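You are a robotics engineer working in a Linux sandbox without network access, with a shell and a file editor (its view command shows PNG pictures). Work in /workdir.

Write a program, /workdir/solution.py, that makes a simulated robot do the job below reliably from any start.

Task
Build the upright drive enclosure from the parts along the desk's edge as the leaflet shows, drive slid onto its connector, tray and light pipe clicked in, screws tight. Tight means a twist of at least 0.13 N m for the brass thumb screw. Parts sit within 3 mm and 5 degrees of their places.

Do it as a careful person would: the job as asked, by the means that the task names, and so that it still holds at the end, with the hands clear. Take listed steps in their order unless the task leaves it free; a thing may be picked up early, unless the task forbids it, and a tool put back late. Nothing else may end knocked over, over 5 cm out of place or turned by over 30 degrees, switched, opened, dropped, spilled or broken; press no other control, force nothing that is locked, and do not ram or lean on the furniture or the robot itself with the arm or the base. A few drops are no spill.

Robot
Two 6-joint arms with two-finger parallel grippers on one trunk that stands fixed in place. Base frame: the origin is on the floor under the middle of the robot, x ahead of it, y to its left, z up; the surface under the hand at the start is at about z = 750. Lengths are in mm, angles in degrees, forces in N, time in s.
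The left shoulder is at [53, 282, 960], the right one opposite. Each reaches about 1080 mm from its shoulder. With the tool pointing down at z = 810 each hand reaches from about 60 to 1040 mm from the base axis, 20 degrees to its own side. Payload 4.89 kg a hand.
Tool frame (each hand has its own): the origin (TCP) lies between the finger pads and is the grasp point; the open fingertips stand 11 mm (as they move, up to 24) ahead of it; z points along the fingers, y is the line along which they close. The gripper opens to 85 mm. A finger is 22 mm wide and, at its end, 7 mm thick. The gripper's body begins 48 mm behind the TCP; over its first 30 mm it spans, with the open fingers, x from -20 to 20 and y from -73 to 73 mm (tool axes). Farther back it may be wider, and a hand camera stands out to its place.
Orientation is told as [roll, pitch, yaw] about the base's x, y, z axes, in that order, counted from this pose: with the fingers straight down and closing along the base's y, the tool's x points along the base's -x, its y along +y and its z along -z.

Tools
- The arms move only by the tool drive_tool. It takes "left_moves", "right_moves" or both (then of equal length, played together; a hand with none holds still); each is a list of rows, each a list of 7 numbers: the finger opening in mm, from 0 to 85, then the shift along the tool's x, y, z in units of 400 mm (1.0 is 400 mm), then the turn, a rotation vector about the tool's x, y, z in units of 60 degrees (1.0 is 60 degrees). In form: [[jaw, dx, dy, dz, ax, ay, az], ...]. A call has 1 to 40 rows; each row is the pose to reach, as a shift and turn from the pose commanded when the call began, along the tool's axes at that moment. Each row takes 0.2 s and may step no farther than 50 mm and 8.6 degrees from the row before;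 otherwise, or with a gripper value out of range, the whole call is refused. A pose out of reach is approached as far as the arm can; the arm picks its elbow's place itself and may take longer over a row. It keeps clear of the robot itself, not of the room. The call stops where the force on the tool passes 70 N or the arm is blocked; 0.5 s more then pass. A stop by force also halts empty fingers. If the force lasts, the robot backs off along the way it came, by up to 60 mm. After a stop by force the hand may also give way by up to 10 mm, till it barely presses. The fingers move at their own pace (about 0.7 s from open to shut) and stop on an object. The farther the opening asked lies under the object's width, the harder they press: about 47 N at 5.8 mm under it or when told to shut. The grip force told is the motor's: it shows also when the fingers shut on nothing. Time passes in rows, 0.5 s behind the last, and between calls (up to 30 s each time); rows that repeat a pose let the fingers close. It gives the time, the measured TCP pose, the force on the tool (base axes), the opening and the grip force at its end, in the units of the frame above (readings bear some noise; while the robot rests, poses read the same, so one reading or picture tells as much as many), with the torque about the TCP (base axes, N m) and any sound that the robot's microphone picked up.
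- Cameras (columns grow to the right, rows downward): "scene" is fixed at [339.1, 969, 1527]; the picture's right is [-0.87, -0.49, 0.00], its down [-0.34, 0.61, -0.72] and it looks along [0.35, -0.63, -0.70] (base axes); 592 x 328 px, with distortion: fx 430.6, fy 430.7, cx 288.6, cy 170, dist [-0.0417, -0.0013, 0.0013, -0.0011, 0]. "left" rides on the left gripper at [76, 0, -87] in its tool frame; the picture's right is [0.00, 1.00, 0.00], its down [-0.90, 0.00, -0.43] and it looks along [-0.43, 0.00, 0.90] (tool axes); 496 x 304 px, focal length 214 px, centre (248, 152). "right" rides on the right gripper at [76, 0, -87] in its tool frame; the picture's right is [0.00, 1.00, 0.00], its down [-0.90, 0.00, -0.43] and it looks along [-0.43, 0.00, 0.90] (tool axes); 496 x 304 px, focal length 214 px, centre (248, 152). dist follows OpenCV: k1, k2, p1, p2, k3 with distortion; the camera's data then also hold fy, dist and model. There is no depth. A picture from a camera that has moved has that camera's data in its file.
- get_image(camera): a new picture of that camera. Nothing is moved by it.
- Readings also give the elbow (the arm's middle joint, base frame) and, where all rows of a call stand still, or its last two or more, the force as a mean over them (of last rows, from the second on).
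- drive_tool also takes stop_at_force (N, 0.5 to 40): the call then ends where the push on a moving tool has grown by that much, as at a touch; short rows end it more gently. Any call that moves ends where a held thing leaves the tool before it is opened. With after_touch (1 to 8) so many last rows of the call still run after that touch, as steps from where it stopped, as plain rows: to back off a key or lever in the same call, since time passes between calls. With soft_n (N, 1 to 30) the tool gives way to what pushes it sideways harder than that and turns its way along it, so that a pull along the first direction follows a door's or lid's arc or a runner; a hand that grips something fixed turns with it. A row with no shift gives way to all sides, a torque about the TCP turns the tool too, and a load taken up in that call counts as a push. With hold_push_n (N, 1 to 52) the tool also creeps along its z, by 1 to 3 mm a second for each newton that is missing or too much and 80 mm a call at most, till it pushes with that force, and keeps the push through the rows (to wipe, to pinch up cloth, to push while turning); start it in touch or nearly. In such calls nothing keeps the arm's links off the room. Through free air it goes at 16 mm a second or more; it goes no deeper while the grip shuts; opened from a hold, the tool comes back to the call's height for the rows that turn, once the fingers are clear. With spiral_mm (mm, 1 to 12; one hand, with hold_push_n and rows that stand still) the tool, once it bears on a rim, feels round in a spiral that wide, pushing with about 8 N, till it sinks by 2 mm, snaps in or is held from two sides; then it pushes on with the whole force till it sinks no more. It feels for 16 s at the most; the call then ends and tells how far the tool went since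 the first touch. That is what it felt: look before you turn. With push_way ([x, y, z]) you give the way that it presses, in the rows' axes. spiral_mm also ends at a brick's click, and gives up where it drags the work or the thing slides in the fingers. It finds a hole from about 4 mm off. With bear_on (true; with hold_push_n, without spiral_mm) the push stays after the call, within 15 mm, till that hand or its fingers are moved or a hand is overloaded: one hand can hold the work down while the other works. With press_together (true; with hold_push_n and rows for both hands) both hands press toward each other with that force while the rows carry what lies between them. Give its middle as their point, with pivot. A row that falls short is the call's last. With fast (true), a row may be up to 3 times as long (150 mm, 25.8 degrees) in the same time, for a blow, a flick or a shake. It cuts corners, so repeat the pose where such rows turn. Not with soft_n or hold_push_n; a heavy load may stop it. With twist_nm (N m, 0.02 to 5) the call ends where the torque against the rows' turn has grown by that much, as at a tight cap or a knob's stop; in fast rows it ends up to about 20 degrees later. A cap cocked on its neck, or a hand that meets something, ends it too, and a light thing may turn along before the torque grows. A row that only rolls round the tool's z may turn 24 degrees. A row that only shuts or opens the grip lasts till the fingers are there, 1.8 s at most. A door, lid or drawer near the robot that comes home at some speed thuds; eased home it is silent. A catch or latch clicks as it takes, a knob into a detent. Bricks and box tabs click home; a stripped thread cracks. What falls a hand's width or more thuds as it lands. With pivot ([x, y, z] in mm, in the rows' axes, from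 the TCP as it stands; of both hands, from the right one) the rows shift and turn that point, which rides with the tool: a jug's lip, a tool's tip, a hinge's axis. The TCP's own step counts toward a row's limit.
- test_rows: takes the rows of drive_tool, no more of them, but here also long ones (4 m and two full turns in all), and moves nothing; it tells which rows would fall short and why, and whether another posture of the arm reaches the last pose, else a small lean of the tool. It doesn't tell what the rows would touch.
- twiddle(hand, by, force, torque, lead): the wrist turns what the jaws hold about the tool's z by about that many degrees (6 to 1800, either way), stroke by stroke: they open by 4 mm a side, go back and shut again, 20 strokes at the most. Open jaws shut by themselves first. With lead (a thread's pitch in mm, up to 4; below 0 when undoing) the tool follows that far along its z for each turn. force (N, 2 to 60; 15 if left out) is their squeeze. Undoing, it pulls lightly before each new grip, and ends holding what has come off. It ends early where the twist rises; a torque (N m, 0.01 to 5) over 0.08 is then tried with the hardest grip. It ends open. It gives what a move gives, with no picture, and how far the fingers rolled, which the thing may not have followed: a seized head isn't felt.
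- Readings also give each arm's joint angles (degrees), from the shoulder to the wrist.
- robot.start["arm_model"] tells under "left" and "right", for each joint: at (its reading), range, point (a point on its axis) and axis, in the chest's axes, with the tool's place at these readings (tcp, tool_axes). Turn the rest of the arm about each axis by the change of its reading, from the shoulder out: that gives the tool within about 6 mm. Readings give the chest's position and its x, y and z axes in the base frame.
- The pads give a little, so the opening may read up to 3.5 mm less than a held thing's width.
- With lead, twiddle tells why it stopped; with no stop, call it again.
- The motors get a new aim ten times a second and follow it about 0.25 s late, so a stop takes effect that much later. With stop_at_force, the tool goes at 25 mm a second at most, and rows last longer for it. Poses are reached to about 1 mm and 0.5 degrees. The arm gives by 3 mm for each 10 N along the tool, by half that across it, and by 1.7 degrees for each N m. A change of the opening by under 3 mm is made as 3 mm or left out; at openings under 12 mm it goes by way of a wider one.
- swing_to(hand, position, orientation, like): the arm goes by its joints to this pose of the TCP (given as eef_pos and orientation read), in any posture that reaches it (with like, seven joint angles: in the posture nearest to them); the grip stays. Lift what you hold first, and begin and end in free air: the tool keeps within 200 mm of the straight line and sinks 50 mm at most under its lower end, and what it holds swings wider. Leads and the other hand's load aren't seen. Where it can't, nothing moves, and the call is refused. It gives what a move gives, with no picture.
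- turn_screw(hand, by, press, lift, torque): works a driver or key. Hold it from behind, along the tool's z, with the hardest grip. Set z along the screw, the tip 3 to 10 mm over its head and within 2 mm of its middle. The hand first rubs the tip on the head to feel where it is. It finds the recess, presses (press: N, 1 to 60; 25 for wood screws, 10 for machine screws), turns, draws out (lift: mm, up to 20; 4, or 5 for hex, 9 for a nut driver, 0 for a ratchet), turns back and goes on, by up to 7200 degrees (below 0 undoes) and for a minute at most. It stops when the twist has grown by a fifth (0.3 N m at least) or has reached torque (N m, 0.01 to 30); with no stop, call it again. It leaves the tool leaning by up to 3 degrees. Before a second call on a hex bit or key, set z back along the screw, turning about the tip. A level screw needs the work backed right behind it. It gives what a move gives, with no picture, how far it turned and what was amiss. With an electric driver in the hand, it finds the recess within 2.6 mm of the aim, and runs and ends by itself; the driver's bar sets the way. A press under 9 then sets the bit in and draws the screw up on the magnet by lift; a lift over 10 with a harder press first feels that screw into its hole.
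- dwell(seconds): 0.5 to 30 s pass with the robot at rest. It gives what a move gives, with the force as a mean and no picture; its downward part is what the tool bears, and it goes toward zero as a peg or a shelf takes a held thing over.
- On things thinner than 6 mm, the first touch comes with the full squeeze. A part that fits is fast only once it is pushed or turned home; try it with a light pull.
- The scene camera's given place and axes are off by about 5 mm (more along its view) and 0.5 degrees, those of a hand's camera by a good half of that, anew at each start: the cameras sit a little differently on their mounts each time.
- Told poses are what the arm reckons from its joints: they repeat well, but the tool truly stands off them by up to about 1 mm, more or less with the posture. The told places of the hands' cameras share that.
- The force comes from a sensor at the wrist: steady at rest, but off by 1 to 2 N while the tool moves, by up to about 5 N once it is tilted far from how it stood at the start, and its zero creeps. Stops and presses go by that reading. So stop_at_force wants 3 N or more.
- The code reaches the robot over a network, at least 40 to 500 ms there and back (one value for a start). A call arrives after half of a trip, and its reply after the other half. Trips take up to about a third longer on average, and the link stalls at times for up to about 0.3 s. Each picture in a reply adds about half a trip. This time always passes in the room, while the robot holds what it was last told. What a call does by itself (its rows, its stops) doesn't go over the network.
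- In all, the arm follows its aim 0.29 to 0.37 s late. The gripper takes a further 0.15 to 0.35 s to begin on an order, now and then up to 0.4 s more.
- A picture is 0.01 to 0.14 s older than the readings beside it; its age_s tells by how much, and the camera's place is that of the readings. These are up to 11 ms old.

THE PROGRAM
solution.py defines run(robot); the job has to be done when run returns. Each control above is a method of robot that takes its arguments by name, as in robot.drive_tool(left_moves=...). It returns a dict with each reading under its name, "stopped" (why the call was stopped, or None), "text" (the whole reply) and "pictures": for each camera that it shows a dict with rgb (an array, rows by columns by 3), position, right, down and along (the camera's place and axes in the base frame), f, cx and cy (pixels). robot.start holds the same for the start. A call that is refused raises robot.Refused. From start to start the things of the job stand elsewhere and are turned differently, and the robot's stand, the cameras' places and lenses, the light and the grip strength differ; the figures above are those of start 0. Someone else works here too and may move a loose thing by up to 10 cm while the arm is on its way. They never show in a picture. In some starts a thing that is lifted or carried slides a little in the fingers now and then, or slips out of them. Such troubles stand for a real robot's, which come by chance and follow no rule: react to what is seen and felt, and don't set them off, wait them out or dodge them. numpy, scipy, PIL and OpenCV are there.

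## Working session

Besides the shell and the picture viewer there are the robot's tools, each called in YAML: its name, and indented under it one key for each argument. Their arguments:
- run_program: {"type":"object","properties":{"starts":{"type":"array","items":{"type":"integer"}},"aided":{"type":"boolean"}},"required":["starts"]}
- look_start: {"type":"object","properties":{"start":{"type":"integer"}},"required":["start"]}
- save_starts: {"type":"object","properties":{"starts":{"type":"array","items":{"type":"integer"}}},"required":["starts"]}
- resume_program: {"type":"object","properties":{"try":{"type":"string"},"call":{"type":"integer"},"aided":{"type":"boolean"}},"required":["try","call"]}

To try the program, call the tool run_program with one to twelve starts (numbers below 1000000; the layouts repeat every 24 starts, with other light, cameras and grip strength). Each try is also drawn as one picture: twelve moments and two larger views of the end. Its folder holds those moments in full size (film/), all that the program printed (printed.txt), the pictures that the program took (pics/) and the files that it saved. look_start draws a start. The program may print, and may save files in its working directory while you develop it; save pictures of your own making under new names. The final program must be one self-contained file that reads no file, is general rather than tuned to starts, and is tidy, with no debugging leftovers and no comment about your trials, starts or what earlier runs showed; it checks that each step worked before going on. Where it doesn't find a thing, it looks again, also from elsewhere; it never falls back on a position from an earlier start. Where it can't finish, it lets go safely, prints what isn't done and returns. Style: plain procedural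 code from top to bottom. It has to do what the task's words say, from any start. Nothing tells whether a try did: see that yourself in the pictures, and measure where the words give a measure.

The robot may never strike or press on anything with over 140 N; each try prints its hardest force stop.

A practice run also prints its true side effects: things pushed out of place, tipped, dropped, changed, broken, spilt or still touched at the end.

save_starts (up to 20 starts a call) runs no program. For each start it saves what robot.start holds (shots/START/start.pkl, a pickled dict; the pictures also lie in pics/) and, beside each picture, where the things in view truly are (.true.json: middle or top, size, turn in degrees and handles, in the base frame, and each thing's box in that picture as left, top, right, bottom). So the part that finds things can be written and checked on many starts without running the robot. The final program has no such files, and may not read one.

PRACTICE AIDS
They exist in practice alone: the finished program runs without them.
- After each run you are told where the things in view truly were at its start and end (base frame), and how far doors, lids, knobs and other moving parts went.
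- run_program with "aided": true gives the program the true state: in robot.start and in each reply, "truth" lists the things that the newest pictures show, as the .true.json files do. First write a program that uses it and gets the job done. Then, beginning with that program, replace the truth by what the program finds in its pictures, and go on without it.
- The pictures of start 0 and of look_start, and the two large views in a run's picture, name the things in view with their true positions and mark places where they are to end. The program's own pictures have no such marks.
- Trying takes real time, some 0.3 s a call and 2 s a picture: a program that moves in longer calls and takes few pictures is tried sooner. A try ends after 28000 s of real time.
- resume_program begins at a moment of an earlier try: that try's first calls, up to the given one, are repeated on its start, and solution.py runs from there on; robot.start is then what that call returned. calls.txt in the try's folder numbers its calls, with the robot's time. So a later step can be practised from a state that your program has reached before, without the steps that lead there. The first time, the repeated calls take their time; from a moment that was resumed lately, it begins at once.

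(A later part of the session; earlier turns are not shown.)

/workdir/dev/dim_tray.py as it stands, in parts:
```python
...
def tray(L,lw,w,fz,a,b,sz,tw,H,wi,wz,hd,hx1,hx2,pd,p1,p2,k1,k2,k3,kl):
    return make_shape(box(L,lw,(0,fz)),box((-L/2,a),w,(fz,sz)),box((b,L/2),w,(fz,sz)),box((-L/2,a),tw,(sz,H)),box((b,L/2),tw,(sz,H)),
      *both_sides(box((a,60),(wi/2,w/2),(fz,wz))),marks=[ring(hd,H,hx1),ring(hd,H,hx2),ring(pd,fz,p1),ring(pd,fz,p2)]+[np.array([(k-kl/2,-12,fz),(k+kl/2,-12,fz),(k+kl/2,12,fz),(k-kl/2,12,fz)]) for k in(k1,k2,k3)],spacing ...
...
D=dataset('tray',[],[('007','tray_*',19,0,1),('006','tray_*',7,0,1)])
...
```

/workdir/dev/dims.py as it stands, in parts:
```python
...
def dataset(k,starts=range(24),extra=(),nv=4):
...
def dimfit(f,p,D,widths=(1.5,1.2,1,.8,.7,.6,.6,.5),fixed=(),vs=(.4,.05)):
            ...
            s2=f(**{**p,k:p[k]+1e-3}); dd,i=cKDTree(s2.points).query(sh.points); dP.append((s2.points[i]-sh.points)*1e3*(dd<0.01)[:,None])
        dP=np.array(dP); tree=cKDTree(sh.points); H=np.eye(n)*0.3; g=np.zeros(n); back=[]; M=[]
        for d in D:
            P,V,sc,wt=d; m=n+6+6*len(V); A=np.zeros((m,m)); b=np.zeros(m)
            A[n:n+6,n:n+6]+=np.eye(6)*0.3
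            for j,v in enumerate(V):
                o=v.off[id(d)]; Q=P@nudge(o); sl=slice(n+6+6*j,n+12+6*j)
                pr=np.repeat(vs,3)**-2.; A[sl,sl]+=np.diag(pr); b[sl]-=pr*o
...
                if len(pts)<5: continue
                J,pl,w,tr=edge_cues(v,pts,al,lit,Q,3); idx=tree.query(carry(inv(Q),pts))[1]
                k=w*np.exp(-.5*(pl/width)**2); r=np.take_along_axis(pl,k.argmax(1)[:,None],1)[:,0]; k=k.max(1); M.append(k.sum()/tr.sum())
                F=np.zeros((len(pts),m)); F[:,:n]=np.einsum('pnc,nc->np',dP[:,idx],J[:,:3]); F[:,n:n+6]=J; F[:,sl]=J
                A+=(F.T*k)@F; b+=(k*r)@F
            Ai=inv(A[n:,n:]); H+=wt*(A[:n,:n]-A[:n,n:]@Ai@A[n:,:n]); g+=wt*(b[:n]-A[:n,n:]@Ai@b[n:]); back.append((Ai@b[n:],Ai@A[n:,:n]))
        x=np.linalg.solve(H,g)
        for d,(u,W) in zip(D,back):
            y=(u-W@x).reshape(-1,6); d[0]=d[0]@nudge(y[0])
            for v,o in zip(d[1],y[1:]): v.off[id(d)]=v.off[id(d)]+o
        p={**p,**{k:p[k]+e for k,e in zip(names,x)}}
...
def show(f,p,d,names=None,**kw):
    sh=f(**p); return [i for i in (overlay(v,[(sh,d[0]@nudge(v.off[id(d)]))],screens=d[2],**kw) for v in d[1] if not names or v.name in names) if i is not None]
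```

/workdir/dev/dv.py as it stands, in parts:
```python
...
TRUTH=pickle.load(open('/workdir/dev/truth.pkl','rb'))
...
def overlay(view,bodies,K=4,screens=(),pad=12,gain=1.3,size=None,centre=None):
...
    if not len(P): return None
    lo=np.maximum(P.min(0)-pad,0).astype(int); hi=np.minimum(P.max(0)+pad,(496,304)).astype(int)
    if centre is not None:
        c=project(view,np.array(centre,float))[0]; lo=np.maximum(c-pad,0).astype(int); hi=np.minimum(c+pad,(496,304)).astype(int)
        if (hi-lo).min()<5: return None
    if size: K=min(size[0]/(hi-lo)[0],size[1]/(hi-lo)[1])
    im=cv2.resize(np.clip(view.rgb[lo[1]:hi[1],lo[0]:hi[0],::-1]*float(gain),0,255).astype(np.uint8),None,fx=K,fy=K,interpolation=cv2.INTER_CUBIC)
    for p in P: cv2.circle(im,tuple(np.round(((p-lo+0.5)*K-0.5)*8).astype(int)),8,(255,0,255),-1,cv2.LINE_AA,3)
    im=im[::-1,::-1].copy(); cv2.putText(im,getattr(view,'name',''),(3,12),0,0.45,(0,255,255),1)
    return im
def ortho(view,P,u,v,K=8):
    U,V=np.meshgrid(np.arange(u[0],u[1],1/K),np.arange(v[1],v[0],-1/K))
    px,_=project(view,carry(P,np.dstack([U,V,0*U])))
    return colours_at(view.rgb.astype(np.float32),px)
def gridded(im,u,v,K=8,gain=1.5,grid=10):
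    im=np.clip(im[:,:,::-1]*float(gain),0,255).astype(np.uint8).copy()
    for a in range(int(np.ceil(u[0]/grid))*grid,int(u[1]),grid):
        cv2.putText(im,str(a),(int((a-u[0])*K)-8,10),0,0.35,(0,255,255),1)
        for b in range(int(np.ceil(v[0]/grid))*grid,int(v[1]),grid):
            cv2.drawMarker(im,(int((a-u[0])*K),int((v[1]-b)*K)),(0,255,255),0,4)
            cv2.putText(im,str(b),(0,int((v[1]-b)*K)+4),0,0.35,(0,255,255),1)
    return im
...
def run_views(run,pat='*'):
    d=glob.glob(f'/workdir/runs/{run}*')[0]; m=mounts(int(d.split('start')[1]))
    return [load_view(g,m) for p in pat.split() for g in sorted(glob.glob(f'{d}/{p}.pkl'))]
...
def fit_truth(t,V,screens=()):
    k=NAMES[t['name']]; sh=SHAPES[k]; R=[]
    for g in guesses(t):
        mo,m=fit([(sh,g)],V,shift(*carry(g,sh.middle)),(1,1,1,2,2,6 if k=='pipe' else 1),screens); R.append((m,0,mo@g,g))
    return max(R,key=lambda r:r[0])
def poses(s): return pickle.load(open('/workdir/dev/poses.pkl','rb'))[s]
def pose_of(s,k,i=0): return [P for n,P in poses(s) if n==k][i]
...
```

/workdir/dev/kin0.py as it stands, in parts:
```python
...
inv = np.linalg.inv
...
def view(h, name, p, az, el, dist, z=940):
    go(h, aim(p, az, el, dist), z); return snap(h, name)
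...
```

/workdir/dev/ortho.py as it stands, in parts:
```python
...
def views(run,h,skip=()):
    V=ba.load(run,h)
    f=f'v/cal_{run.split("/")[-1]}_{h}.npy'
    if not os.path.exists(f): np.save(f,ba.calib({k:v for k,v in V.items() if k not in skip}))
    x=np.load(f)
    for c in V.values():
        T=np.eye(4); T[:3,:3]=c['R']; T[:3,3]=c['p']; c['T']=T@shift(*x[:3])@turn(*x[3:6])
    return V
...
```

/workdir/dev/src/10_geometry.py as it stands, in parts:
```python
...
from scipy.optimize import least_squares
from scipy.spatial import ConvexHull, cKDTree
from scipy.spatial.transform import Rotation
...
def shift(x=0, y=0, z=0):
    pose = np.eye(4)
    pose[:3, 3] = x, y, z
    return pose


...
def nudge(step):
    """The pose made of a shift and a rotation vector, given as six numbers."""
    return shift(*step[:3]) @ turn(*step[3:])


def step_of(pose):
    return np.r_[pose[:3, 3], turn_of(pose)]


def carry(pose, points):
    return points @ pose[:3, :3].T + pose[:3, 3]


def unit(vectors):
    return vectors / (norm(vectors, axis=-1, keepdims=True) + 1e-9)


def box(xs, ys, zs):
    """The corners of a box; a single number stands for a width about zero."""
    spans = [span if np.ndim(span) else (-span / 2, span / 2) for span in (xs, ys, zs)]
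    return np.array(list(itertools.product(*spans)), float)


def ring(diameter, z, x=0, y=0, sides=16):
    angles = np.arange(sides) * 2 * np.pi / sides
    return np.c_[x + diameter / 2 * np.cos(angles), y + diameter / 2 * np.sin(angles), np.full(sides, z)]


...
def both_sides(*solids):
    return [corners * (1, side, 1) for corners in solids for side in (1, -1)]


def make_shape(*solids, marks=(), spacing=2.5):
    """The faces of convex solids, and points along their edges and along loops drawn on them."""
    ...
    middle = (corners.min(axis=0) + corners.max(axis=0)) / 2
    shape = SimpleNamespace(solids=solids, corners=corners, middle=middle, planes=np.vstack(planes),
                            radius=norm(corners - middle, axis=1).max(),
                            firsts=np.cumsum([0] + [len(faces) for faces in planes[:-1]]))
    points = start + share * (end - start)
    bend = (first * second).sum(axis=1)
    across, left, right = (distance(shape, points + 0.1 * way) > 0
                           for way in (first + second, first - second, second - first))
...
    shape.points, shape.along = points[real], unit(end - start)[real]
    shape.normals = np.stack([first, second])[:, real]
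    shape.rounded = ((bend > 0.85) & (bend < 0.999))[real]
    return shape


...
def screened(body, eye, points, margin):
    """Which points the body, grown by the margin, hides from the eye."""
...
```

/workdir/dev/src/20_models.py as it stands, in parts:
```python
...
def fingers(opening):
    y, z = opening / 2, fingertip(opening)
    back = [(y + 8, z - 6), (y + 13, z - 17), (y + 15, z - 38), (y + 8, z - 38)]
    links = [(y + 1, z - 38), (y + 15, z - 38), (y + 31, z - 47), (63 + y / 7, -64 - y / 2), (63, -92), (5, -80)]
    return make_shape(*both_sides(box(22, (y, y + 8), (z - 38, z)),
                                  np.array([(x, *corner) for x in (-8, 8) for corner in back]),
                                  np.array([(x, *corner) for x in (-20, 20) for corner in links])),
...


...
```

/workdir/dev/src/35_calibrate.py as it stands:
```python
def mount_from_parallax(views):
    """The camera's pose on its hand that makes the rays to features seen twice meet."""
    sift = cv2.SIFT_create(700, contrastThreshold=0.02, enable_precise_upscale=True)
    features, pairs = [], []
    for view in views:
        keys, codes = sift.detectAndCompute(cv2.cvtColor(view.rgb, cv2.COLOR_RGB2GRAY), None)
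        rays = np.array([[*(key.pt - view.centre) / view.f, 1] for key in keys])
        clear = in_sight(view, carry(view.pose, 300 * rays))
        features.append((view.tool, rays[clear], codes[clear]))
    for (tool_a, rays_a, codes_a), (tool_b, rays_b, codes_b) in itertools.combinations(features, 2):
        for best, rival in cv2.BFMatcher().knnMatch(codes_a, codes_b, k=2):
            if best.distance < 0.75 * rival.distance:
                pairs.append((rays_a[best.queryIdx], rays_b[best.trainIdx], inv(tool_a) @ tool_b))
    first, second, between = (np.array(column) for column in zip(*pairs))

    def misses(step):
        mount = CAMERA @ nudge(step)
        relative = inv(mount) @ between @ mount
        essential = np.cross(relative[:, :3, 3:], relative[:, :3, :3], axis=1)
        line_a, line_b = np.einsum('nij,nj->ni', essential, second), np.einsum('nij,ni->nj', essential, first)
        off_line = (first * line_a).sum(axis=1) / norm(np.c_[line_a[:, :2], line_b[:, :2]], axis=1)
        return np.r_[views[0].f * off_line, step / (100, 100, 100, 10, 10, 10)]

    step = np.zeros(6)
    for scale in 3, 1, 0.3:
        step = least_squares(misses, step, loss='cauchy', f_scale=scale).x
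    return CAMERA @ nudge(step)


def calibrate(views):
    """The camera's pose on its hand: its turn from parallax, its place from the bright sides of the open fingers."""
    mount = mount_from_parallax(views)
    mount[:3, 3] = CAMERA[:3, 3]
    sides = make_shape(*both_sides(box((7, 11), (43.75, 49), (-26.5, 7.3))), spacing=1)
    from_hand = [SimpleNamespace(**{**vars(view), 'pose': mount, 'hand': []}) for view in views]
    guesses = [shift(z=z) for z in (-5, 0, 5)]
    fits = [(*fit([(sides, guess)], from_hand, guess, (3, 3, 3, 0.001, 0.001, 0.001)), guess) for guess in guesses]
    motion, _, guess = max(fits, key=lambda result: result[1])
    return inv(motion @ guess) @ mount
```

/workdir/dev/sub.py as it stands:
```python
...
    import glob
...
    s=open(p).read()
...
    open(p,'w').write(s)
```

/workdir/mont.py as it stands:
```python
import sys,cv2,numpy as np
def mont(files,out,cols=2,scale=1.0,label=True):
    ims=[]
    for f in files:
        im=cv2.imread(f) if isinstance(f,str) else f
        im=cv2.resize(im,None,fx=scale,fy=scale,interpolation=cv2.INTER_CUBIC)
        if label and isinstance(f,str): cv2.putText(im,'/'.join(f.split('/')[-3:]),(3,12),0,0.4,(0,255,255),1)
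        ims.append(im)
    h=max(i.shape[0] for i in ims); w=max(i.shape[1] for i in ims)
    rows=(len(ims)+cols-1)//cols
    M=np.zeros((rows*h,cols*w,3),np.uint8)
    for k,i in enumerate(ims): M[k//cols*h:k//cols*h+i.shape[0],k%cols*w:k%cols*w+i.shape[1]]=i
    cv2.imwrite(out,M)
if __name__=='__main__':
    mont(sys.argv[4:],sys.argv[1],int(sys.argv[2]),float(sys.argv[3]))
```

```bash
cd /workdir && cat > dev/src/30_fit.py <<'E'
# ---------------------------------------------------------------- fitting shapes to pictures

LIGHT = ((np.arange(256) / 64) ** 2.2).astype(np.float32)


def project(view, points):
    """Pixels and depths of points of the base frame."""
    local = carry(inv(view.pose), points)
    return view.f * local[..., :2] / np.maximum(local[..., 2:], 1) + view.centre, local[..., 2]


def colours_at(image, pixels):
    return cv2.remap(image, pixels.astype(np.float32), None, cv2.INTER_CUBIC, borderMode=cv2.BORDER_REPLICATE)


def in_sight(view, points, screens=()):
    """Which points lie within the picture, with neither the fingers nor the screens before them."""
    pixels, depth = project(view, points)
    seen = (depth > 25) & (abs(pixels - view.centre) < view.centre - 3).all(axis=1)
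    for body in *view.hand, *screens:
        if seen.any():
            seen[seen] = ~screened(body, view.pose[:3, 3], points[seen], 0.8)
    return seen


def visible_edges(bodies, view, screens=()):
    """Points on the edges in sight, the edges' directions, and which of them border a face that is lit from above."""
    eye, edges = view.pose[:3, 3], []
    for shape, pose in bodies:
        points = carry(pose, shape.points)
        facing = (shape.normals * (carry(inv(pose), eye) - shape.points)).sum(axis=2) > 0
        seen = np.where(shape.rounded, facing[0] != facing[1], facing[0] | facing[1])
        for body in bodies:
            seen[seen] = ~screened(body, eye, points[seen], -0.05)
        seen[seen] = in_sight(view, points[seen], screens)
        lit = (facing & (shape.normals @ pose[2, :3] > 0.6)).any(axis=0)
        edges.append((points[seen], shape.along[seen] @ pose[:3, :3].T, lit[seen]))
    return [np.concatenate(column) for column in zip(*edges)]


def edges_across(view, pixels, tangents, normals, reach):
    """Offsets and weights of the picture's edges that cross the normals within `reach` pixels."""
    offsets = np.arange(-reach - 1.5, reach + 1.6, 0.5)
    lines, image = pixels[:, None] + offsets[:, None] * normals[:, None], LIGHT[view.rgb]
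    strips = np.array([colours_at(image, lines + aside * tangents[:, None]) for aside in (-1.2, 0, 1.2)])
    profile = strips.mean(axis=0)
    rise = norm(profile[:, 3:] - profile[:, :-3], axis=2)
    before, here, after = rise[:, :-2], rise[:, 1:-1], rise[:, 2:]
    skew = norm(strips[2] - strips[0], axis=2)[:, 2:-3]
    level = (abs(profile[:, 4:-1] + profile[:, 1:-4]).mean(axis=2) / 2 + 0.03) ** 0.77
    contrast = np.maximum(0, (here - 0.6 * skew) / level - 0.1) * ((here > before) & (here >= after))
    strongest = cv2.dilate(contrast, np.ones((1, 11)))
    weights = contrast / (contrast + 0.2) * np.minimum(1, 2.5 * contrast / (strongest + 1e-6)) ** 2
    places = offsets[2:-3] + 0.25 + 0.25 * ((after - before) / (2 * here - before - after + 1e-9)).clip(-1, 1)
    best = np.argsort(-weights, axis=1)[:, :2 + reach // 3]
    return np.take_along_axis(places, best, axis=1), np.take_along_axis(weights, best, axis=1)


def edge_cues(view, points, along, lit, frame, reach):
    """For each expected edge point: how a step in the frame moves it, the edges found near it, and its trust."""
    pixels, _ = project(view, points)
    runs = project(view, points + along)[0] - pixels
    tangents = unit(runs)
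    normals = tangents[:, ::-1] * (1, -1)
    slopes = [((project(view, carry(frame @ nudge(step) @ inv(frame), points))[0] - pixels) * normals).sum(axis=1)
              for step in 0.01 * np.eye(6)]
    places, weights = edges_across(view, pixels, tangents, normals, reach)
    near = cKDTree(pixels).query(pixels, 12)[1] % len(pixels)
    apart = ((pixels[near] - pixels[:, None]) * normals[:, None]).sum(axis=2)
    rival = ((abs((tangents[near] * tangents[:, None]).sum(axis=2)) > 0.95)
             & (norm(np.cross(points[near] - points[:, None], along[:, None]), axis=2) > 0.8))
    merged = (rival & (abs(apart) < 2) & (lit[near] >= lit[:, None])).any(axis=1)
    trust = np.minimum(1, 1.5 * norm(runs, axis=1)) * np.where(merged, 0.05, np.where(lit, 1, 0.5))
    if reach <= 3:
        claimed = abs(places[..., None] - apart[:, None]) + 1 < abs(places[..., None])
        weights = weights * ~(claimed & rival[:, None]).any(axis=2)
    return 100 * np.array(slopes).T, places, weights * trust[:, None], trust


def fit(bodies, views, frame, spread, screens=()):
    """Finds the rigid motion, within about `spread` in the frame's axes, that lays the bodies on the pictures' edges.

    Gives the motion and the share of their edges that the pictures bear out.
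    """
    spread = np.array(spread, float)
    total, match = np.zeros(6), 0.0
    depth = min(norm(carry(pose, shape.middle) - view.pose[:3, 3]) for view in views for shape, pose in bodies)
    widest = int(np.clip(2.5 * spread[:3].max() * views[0].f / depth + 3, 4, 18))
    for reach, widths in (widest, (2.5, 2, 1.5, 1, 1, 0.7)), (3, (1.2, 0.8, 0.6)), (3, (0.6, 0.5, 0.5)):
        motion = frame @ nudge(total) @ inv(frame)
        moved = [(shape, motion @ pose) for shape, pose in bodies]
        edges = [(view, *visible_edges(moved, view, screens)) for view in views]
        cues = [edge_cues(*seen, motion @ frame, reach) for seen in edges if len(seen[1]) >= 8]
        if not cues:
            return np.eye(4), 0.0
        every = 1 + sum(len(cue[0]) for cue in cues) // (500 if reach > 3 else 2000)
        slopes, places, weights, trust = (np.concatenate(column)[::every] for column in zip(*cues))
        steps = np.random.default_rng(0).normal(size=(60 if reach > 3 else 1, 6)) * spread
        steps[0] = 0
        for width in widths:
            misses = places - (steps @ slopes.T)[..., None]
            pulls = weights * np.exp(-0.5 * (misses / width) ** 2)
            miss = np.take_along_axis(misses, pulls.argmax(axis=2)[..., None], axis=2)[..., 0]
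            pull = pulls.max(axis=2)
            stiffness = (slopes.T * pull[:, None]) @ slopes + np.diag(spread ** -2)
            force = (pull * miss) @ slopes - (total + steps) / spread ** 2
            steps = steps + np.linalg.solve(stiffness, force[..., None])[..., 0]
        matches = pull.sum(axis=1) / (trust.sum() + 2)
        best = np.argmax(matches - 0.003 * (((total + steps) / spread) ** 2).sum(axis=1))
        total, match = step_of(nudge(total) @ nudge(steps[best])), matches[best]
    return frame @ nudge(total) @ inv(frame), match


E
python3 - <<'E'
def sub(p,*pairs):
    s=open(p).read()
    for a,b in zip(pairs[::2],pairs[1::2]):
        assert a in s,(p,a); s=s.replace(a,b)
    open(p,'w').write(s)
open('/workdir/dev/sub.py','w').write('''def sub(p,*pairs):
    import glob
    p=p if p.startswith('/') else glob.glob('/workdir/dev/src/'+p+'*')[0]
    s=open(p).read()
    for a,b in zip(pairs[::2],pairs[1::2]):
        assert a in s,(p,a); s=s.replace(a,b)
    open(p,'w').write(s)
''')
sub('/workdir/dev/src/10_geometry.py','import ConvexHull','import ConvexHull, cKDTree',"real = (across & (bend > 0.999)) | (across & left & right) | (~across & (left != right))","real = across & ((bend > 0.999) | (left & right))")
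sub('/workdir/dev/src/35_calibrate.py','motion, _, _, guess','motion, _, guess',"300 * rays), view.hand)","300 * rays))")
sub('/workdir/dev/src/20_models.py',"for corner in links])), spacing=4)","for corner in links])),\n                      box(64, 62, (-90, -71)), spacing=4)")
sub('/workdir/dev/dv.py',"""    P=[project(view,visible_edges(b,view,[*view.hand,*screens,*(o for o in bodies if o is not b)])[0])[0] for b in bodies]
    P=np.vstack(P)
""","    P=project(view,visible_edges(bodies,view,screens)[0])[0]\n","mo,m,n=fit","mo,m=fit","(m,n,mo@g,g)","(m,0,mo@g,g)")
sub('/workdir/dev/dims.py',"pts,al=visible_edges((sh,Q),v,[*v.hand,*sc])","pts,al,lit=visible_edges([(sh,Q)],v,sc)","J,pl,w=edge_cues(v,pts,al,Q,4)","J,pl,w,tr=edge_cues(v,pts,al,lit,Q,3)","M.append(k.mean())","M.append(k.sum()/tr.sum())")
s=open('/tmp/b.py').read().replace("lib.GAMMA=float(sys.argv[1])\n","").replace("box(L,lw,(0,lz)),box(L,w,(lz,fz)),","box(L,lw,(0,fz)),").replace("lw,lz,w","lw,w").replace("lz=7.5,","")
t=open('/workdir/dev/dim_tray.py').read()
open('/workdir/dev/dim_tray.py','w').write(s+t[t.index('d=D[0]'):])
E
dev/py dev/dim_tray.py
```

```text
match 0.679 lw=41.14±0.10, w=34.38±0.06, fz=7.51±0.15, a=-94.91±0.15, b=79.13±0.11, sz=112.62±0.17, tw=32.63±0.12, wi=27.75±0.06, wz=25.16±0.14, hd=5.00±0.16, hx1=-103.93±0.24, hx2=104.06±0.17, pd=9.78±0.12, p1=-35.85±0.15, p2=15.16±0.14, k1=-61.89±0.14, k2=-9.87±0.12, k3=40.17±0.12, kl=25.28±0.09
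match 0.688 L=225.66±0.08, lw=41.42±0.10, w=33.95±0.08, fz=7.38±0.04, a=-94.81±0.05, b=78.84±0.04, sz=111.68±0.14, tw=32.61±0.09, wi=32.22±0.26, wz=26.70±0.04, hd=4.51±0.10, hx1=-103.86±0.11, hx2=103.88±0.11, pd=9.13±0.15, p1=-36.03±0.16, p2=14.95±0.15, k1=-62.05±0.15, k2=-10.08±0.13, k3=39.91±0.15, kl=25.55±0.14
match 0.810 w=24.20±0.05, h=8.41±0.29
```

View /workdir/v/a.png

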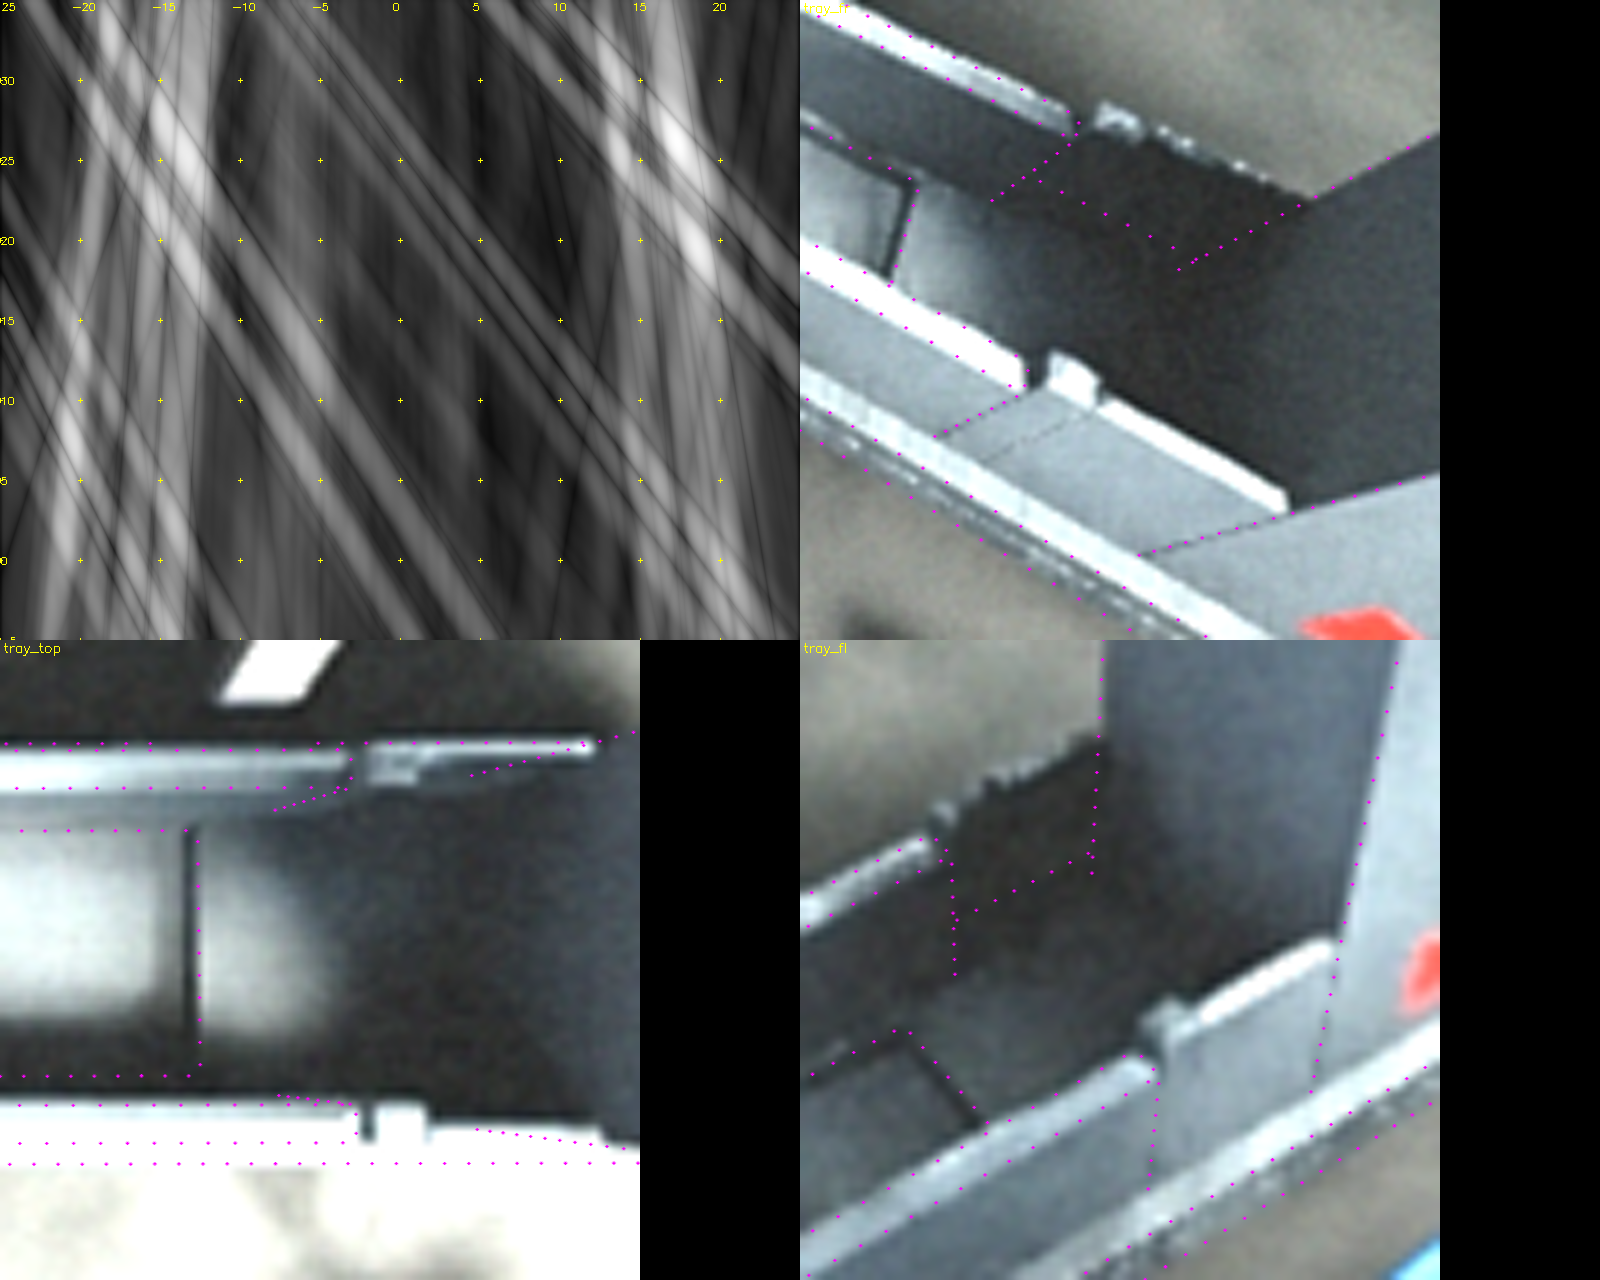

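```bash
cd /workdir
cat > /tmp/a.py <<'E'
from dims import *
def mean_ortho(D,F,u,v,K,names=None):
    A=[];
    for P,V,sc,wt in D:
        for w in V:
            Q=P@nudge(getattr(w,'off',{}).get(id([d for d in D if d[0] is P][0]),np.zeros(6)))@F
            c=carry(Q,np.array([(a,b,0.5) for a in np.linspace(*u,5) for b in v]))
            if in_sight(w,c,sc).all() and carry(inv(Q),w.pose[:3,3])[2]>0.5*norm(Q[:3,3]-w.pose[:3,3]): A.append(ortho(w,Q,u,v,K))
    print(len(A)); m=np.mean(A,0); return gridded(m,u,v,K,230/np.percentile(m,99))
D=dataset('stand',range(24),[('007','stand_*',19,0,3),('006','stand_*',7,0,3)])
dimfit(lambda L,W,h:make_shape(box(L,W,(0,h)),spacing=2.37),dict(L=150,W=84,h=8),D,fixed=('h',)); print('top z',np.median([carry(d[0],np.array([0,0,8]))[2] for d in D]))
ims=[mean_ortho(D,shift(z=8),(-80,80),(-46,46),5)]
D=dataset('sleeve',range(24),[('006','sleeve_*',7,0,3)])
dimfit(lambda L,W,H,t,d,a,b,c,e:make_shape(box(L,W,(H-2,H)),*both_sides(box(L,(W/2-t,W/2),(0,H-2))),marks=[ring(d,H,a),ring(d,H,b),ring(e,H,c)],spacing=2.37),dict(L=226,W=40,H=120,t=2,d=6,a=-104,b=104,c=71,e=7),D)
ims.append(np.vstack([mean_ortho(D,shift(z=120),(-116,116),(-24,24),4)]))
D=dataset('drive',range(24),[('006','drive_*',7,0,3)])
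dimfit(lambda L,W,H:make_shape(box(L,W,(0,H)),spacing=2.37),dict(L=147,W=26,H=101.6),D,fixed=('H',));print('top z',np.median([carry(d[0],np.array([0,0,101.6]))[2] for d in D]))
ims[1]=np.vstack([ims[1],mean_ortho(D,shift(z=101.6),(-116*2/3,116*2/3-.01),(-18,18),6)])
mont(ims,'v/a.png',2,1)
D=dataset('wedge',range(24),[('006','bw_*',7,0,3),('008','board_*',19,0,3)])
dimfit(lambda L,W,H:make_shape(box(L,W,(0,H)),spacing=2.37),dict(L=11,W=24,H=104),D,fixed=('H',));print('top z',np.median([carry(d[0],np.array([0,0,104]))[2] for d in D]))
D=dataset('rail',range(24),[('006','rail_*',7,0,3)])
dimfit(lambda L,W,H:make_shape(box(L,W,(0,H)),spacing=2.37),dict(L=124,W=12,H=10),D)
E
dev/py /tmp/a.py
```

```text
match 0.868 L=148.50±0.09, W=82.53±0.06
top z 759.1614401902907
68
match 0.790 L=225.81±0.09, W=40.67±0.03, H=118.74±0.17, t=2.38±0.19, d=5.42±0.06, a=-103.82±0.07, b=103.87±0.07, c=67.91±0.07, e=5.96±0.08
50
match 0.616 L=144.53±0.09, W=24.12±0.03
top z 855.6534494352255
78
match 0.740 L=10.90±0.05, W=23.90±0.07
top z 857.8599058197215
match 0.772 L=123.90±0.13, W=12.29±0.04, H=10.10±0.13
```

View /workdir/v/a.png

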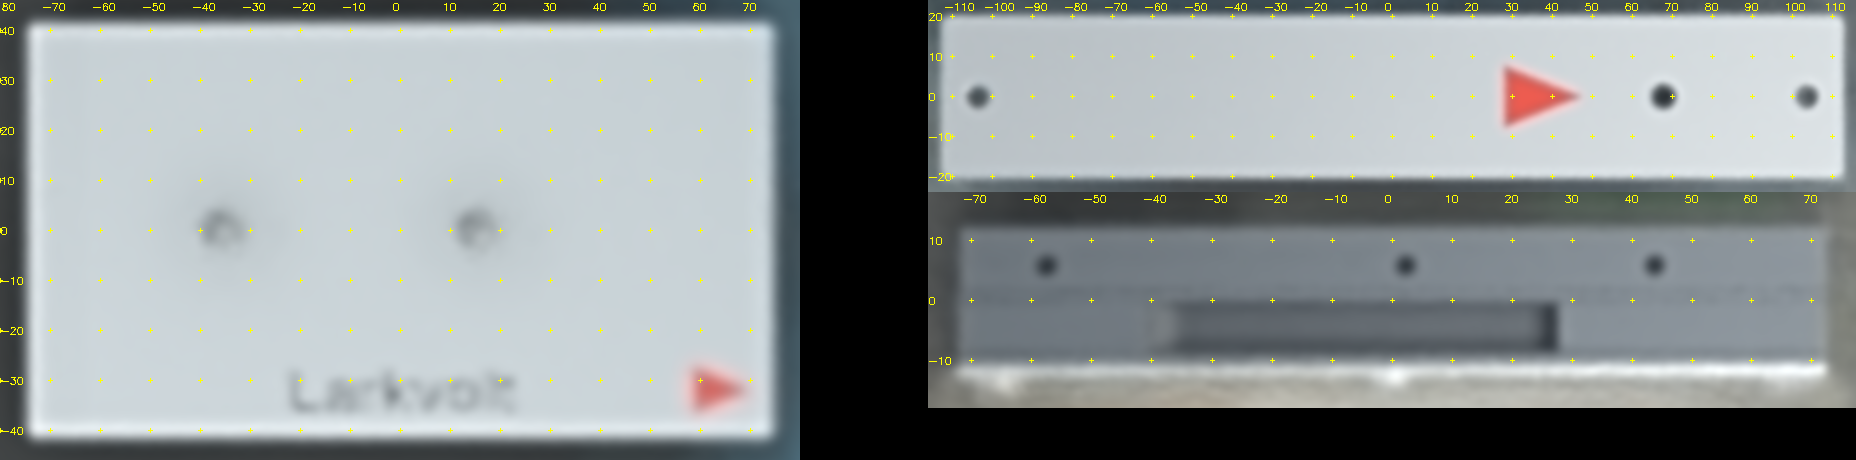

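```bash
cd /workdir && cat >> dev/dv.py <<'E'
def crop(view,c,r,size=400,gain=1.5):
    c=np.array(c,float); px,d=project(view,c); k=r*view.f/d
    U,W=np.meshgrid(np.linspace(k,-k,size),np.linspace(k,-k,size))
    im=np.clip(colours_at(view.rgb.astype(np.float32),np.dstack([U,W])+px)[:,:,::-1]/255,0,1)**(1/gain)*255
    im=im.astype(np.uint8).copy(); cv2.putText(im,getattr(view,'name',''),(3,12),0,0.45,(0,255,255),1); return im
E
cat > /tmp/a.py <<'E'
from dv import *
ims=[]
def C(run,names,s,k,p,r,i=None):
    for v in run_views(run,names):
        Ps=[P for n,P in poses(s) if n==k]
        P=min(Ps,key=lambda P:norm(project(v,P[:3,3])[0]-v.centre))
        ims.append(crop(v,carry(P,np.array(p)),r,330))
C('008','board_1 board_2',19,'board',(0,0,50),62)
C('006','bw_f bw_l bw_r',7,'board',(0,0,50),62)
C('008','screw_1 screw_2',19,'screw',(0,0,0),20)
C('008','pipe_top pipe_2',19,'pipe',(0,0,0),20)
C('006','stand_s',7,'stand',(30,0,10),55)
C('006','drive_e drive_f drive_top',7,'drive',(50,0,70),55)
C('006','rail_s rail_e',7,'rail',(45,0,0),30)
mont(ims,'v/b.png',5,1)
E
dev/py /tmp/a.py
```

```text
(no output)
```

View /workdir/v/b.png

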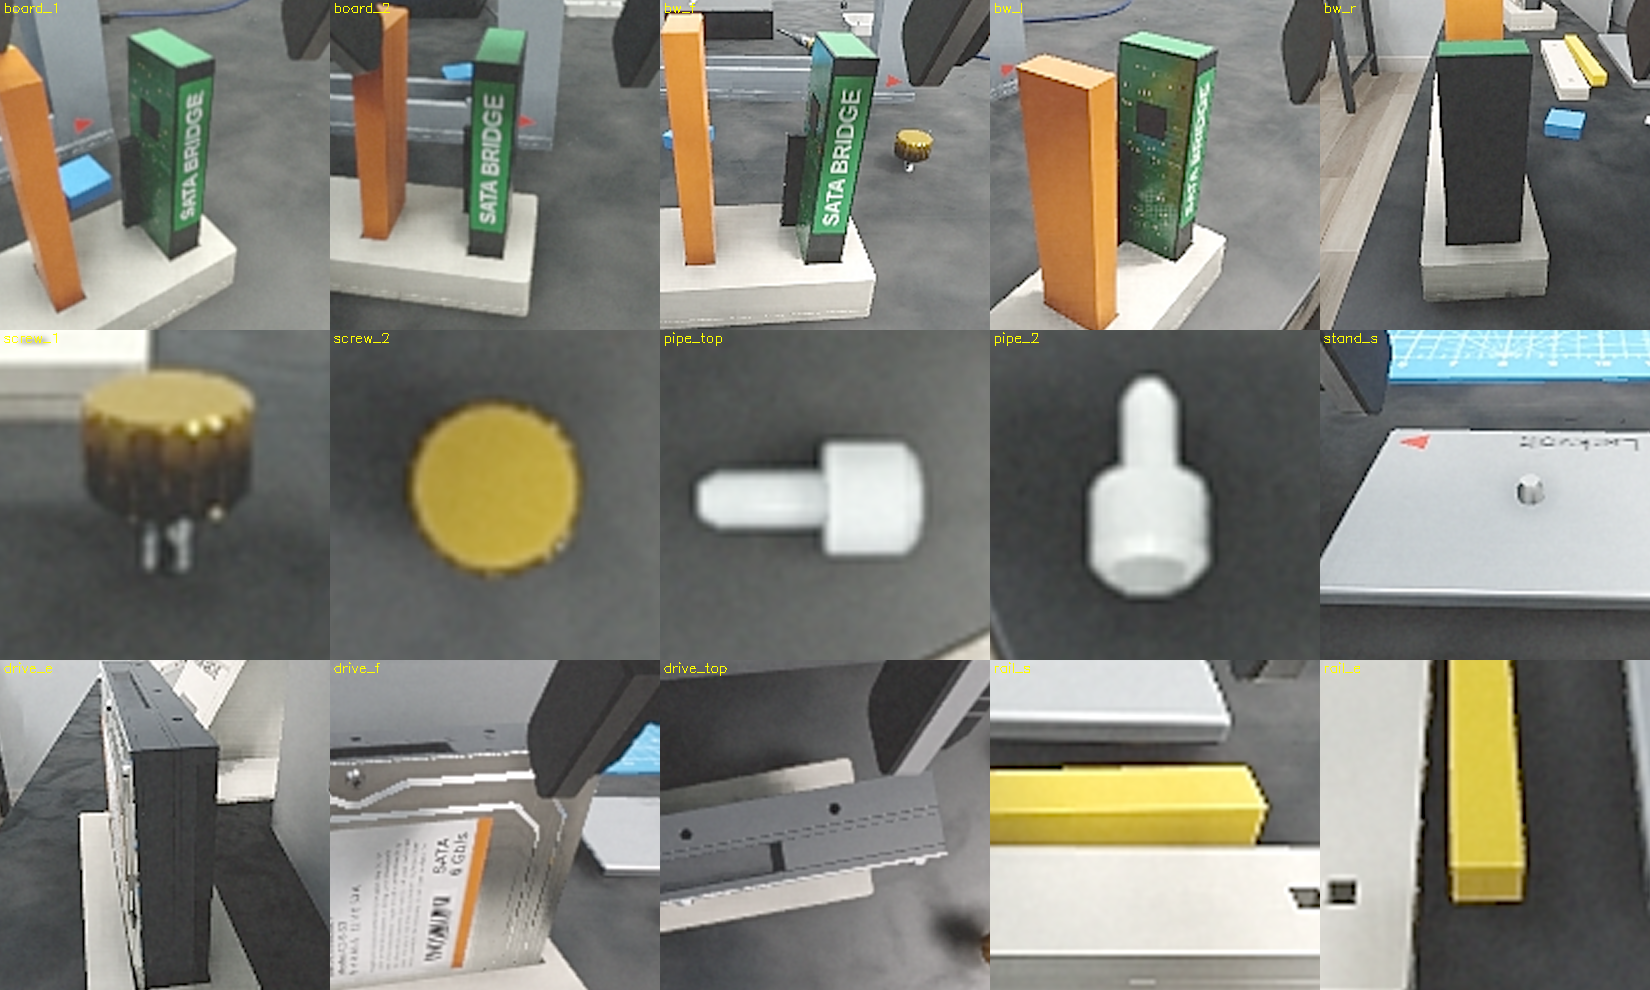

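```bash
cd /workdir && cat > /tmp/a.py <<'E'
from dims import *
def near(s,k,run,name):
    v=run_views(run,name)[0]; Ps=[P for n,P in poses(s) if n==k]
    return int(np.argmin([norm(project(v,P[:3,3])[0]-v.centre) for P in Ps]))
D=dataset('board',range(0,24,2),[('006','bw_*',7,0,3),('008','board_*',19,0,3)])
dimfit(lambda L,W,H,t,y0,y1,z0,z1:make_shape(box(L,W,(0,H)),box((-L/2-t,-L/2),(y0,y1),(z0,z1)),spacing=2.37),dict(L=14,W=30,H=96,t=7,y0=8,y1=11,z0=20,z1=60),D,fixed=('H',));print('top z',np.median([carry(d[0],np.array([0,0,96]))[2] for d in D]),[np.degrees(d[0][2,0]).round(1) for d in D])
D=dataset('screw',[],[('008','screw_*',19,near(19,'screw','008','screw_2'),3),('006','screw_*',7,near(7,'screw','006','screw_s'),3)])
f=lambda d,h,e,l:make_shape(rod(d,(12-h,12),sides=24),rod(e,(-l,12-h)),spacing=1.37)
p=dimfit(f,dict(d=20,h=12,e=5,l=11),D); print([d[0][2,3] for d in D]); ims=show(f,p,D[0],size=(300,300),pad=6,gain=2)+show(f,p,D[1],size=(300,300),pad=6,gain=2)
D=dataset('screw',range(1,9)); dimfit(f,p,D,fixed='hel'); print(np.median([d[0][2,3] for d in D]))
D=dataset('pipe',[],[('008','pipe_*',19,0,3),('006','pipe_*',7,0,3)])
f=lambda d,d2,h,h2,e,e2,l,l2:make_shape(np.vstack([rod(d,(0,h2)),ring(d2,h)]),np.vstack([rod(e,(-l2,0)),ring(e2,-l)]),spacing=0.97)
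p=dimfit(f,dict(d=13,d2=9,h=11,h2=9,e=6,e2=3.5,l=15,l2=12.5),D,widths=(2,2,2,1.5,1.5,1,1,1,.7,.6,.5)); print([(d[0][2,3],d[0][2,2]) for d in D]); ims+=show(f,p,D[0],size=(300,300),pad=6,gain=1)
D=dataset('drive',range(24),[('006','drive_*',7,0,3)])
f=lambda L,y0,y1,a,b,c,y,d:make_shape(box(L,(y0,y1),(0,101.6)),marks=[ring(d,101.6,x,y) for x in(a,b,c)],spacing=2.37)
p=dimfit(f,dict(L=145,y0=-12,y1=12,a=-57.5,b=2.5,c=44,y=5.8,d=3.3),D,fixed=('y1',))
print('truth centre in drive frame',np.mean([carry(inv(d[0]),np.array([t['centre'] for t in TRUTH[s] if t['name']=='archive drive'][0])) for s,d in enumerate(D[:24])],0))
p=dimfit(f,p,D[24:],fixed=('y',)); ims+=show(f,p,D[24],['drive_top'],size=(600,300),pad=6,gain=1.5)
mont(ims,'v/a.png',3,1)
D=dataset('sleeve',range(24))
print('truth centre in sleeve frame',np.mean([carry(d[0],np.array([0,0,60]))-np.array([t['centre'] for t in TRUTH[s] if t['name']=='upright sleeve'][0]) for s,d in enumerate(D[:24])],0))
E
dev/py /tmp/a.py
```

```text
match 0.631 L=12.90±0.06, W=29.73±0.09, t=7.45±0.14, y0=7.24±0.19, y1=11.13±0.18, z0=15.37±0.52, z1=58.54±0.20
top z 849.7569857492344 [np.float64(-2.6), np.float64(-2.7), np.float64(-2.8), np.float64(-3.8), np.float64(-2.5), np.float64(-3.3), np.float64(-2.9), np.float64(-3.3), np.float64(-2.3), np.float64(-2.7), np.float64(-2.5), np.float64(-2.6), np.float64(-3.2), np.float64(-3.1)]
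match 0.703 d=18.14±0.11, h=11.97±0.24, e=5.24±0.29, l=9.64±0.34
[np.float64(762.8081553195317), np.float64(761.6553432854388)]
match 0.831 d=18.44±0.07
760.645214511895
match 0.728 d=13.03±0.16, d2=9.54±0.43, h=10.83±0.13, h2=9.17±0.16, e=5.97±0.14, e2=3.79±0.62, l=15.09±0.20, l2=12.62±0.69
[(np.float64(756.6798461762829), np.float64(0.004206690281775606)), (np.float64(756.2710409455786), np.float64(0.025880120134973573))]
match 0.689 L=144.17±0.09, y0=-11.28±0.03, a=-57.64±0.08, b=2.21±0.07, c=43.69±0.07, y=5.69±0.04, d=3.03±0.05
truth centre in drive frame [-1.56  0.85 50.46]
match 0.714 L=143.85±0.26, y0=-11.26±0.10, y1=12.01±0.10, a=-57.66±0.20, b=2.06±0.16, c=43.53±0.18, d=3.09±0.11
truth centre in sleeve frame [-0.12 -0.12  0.7 ]
```

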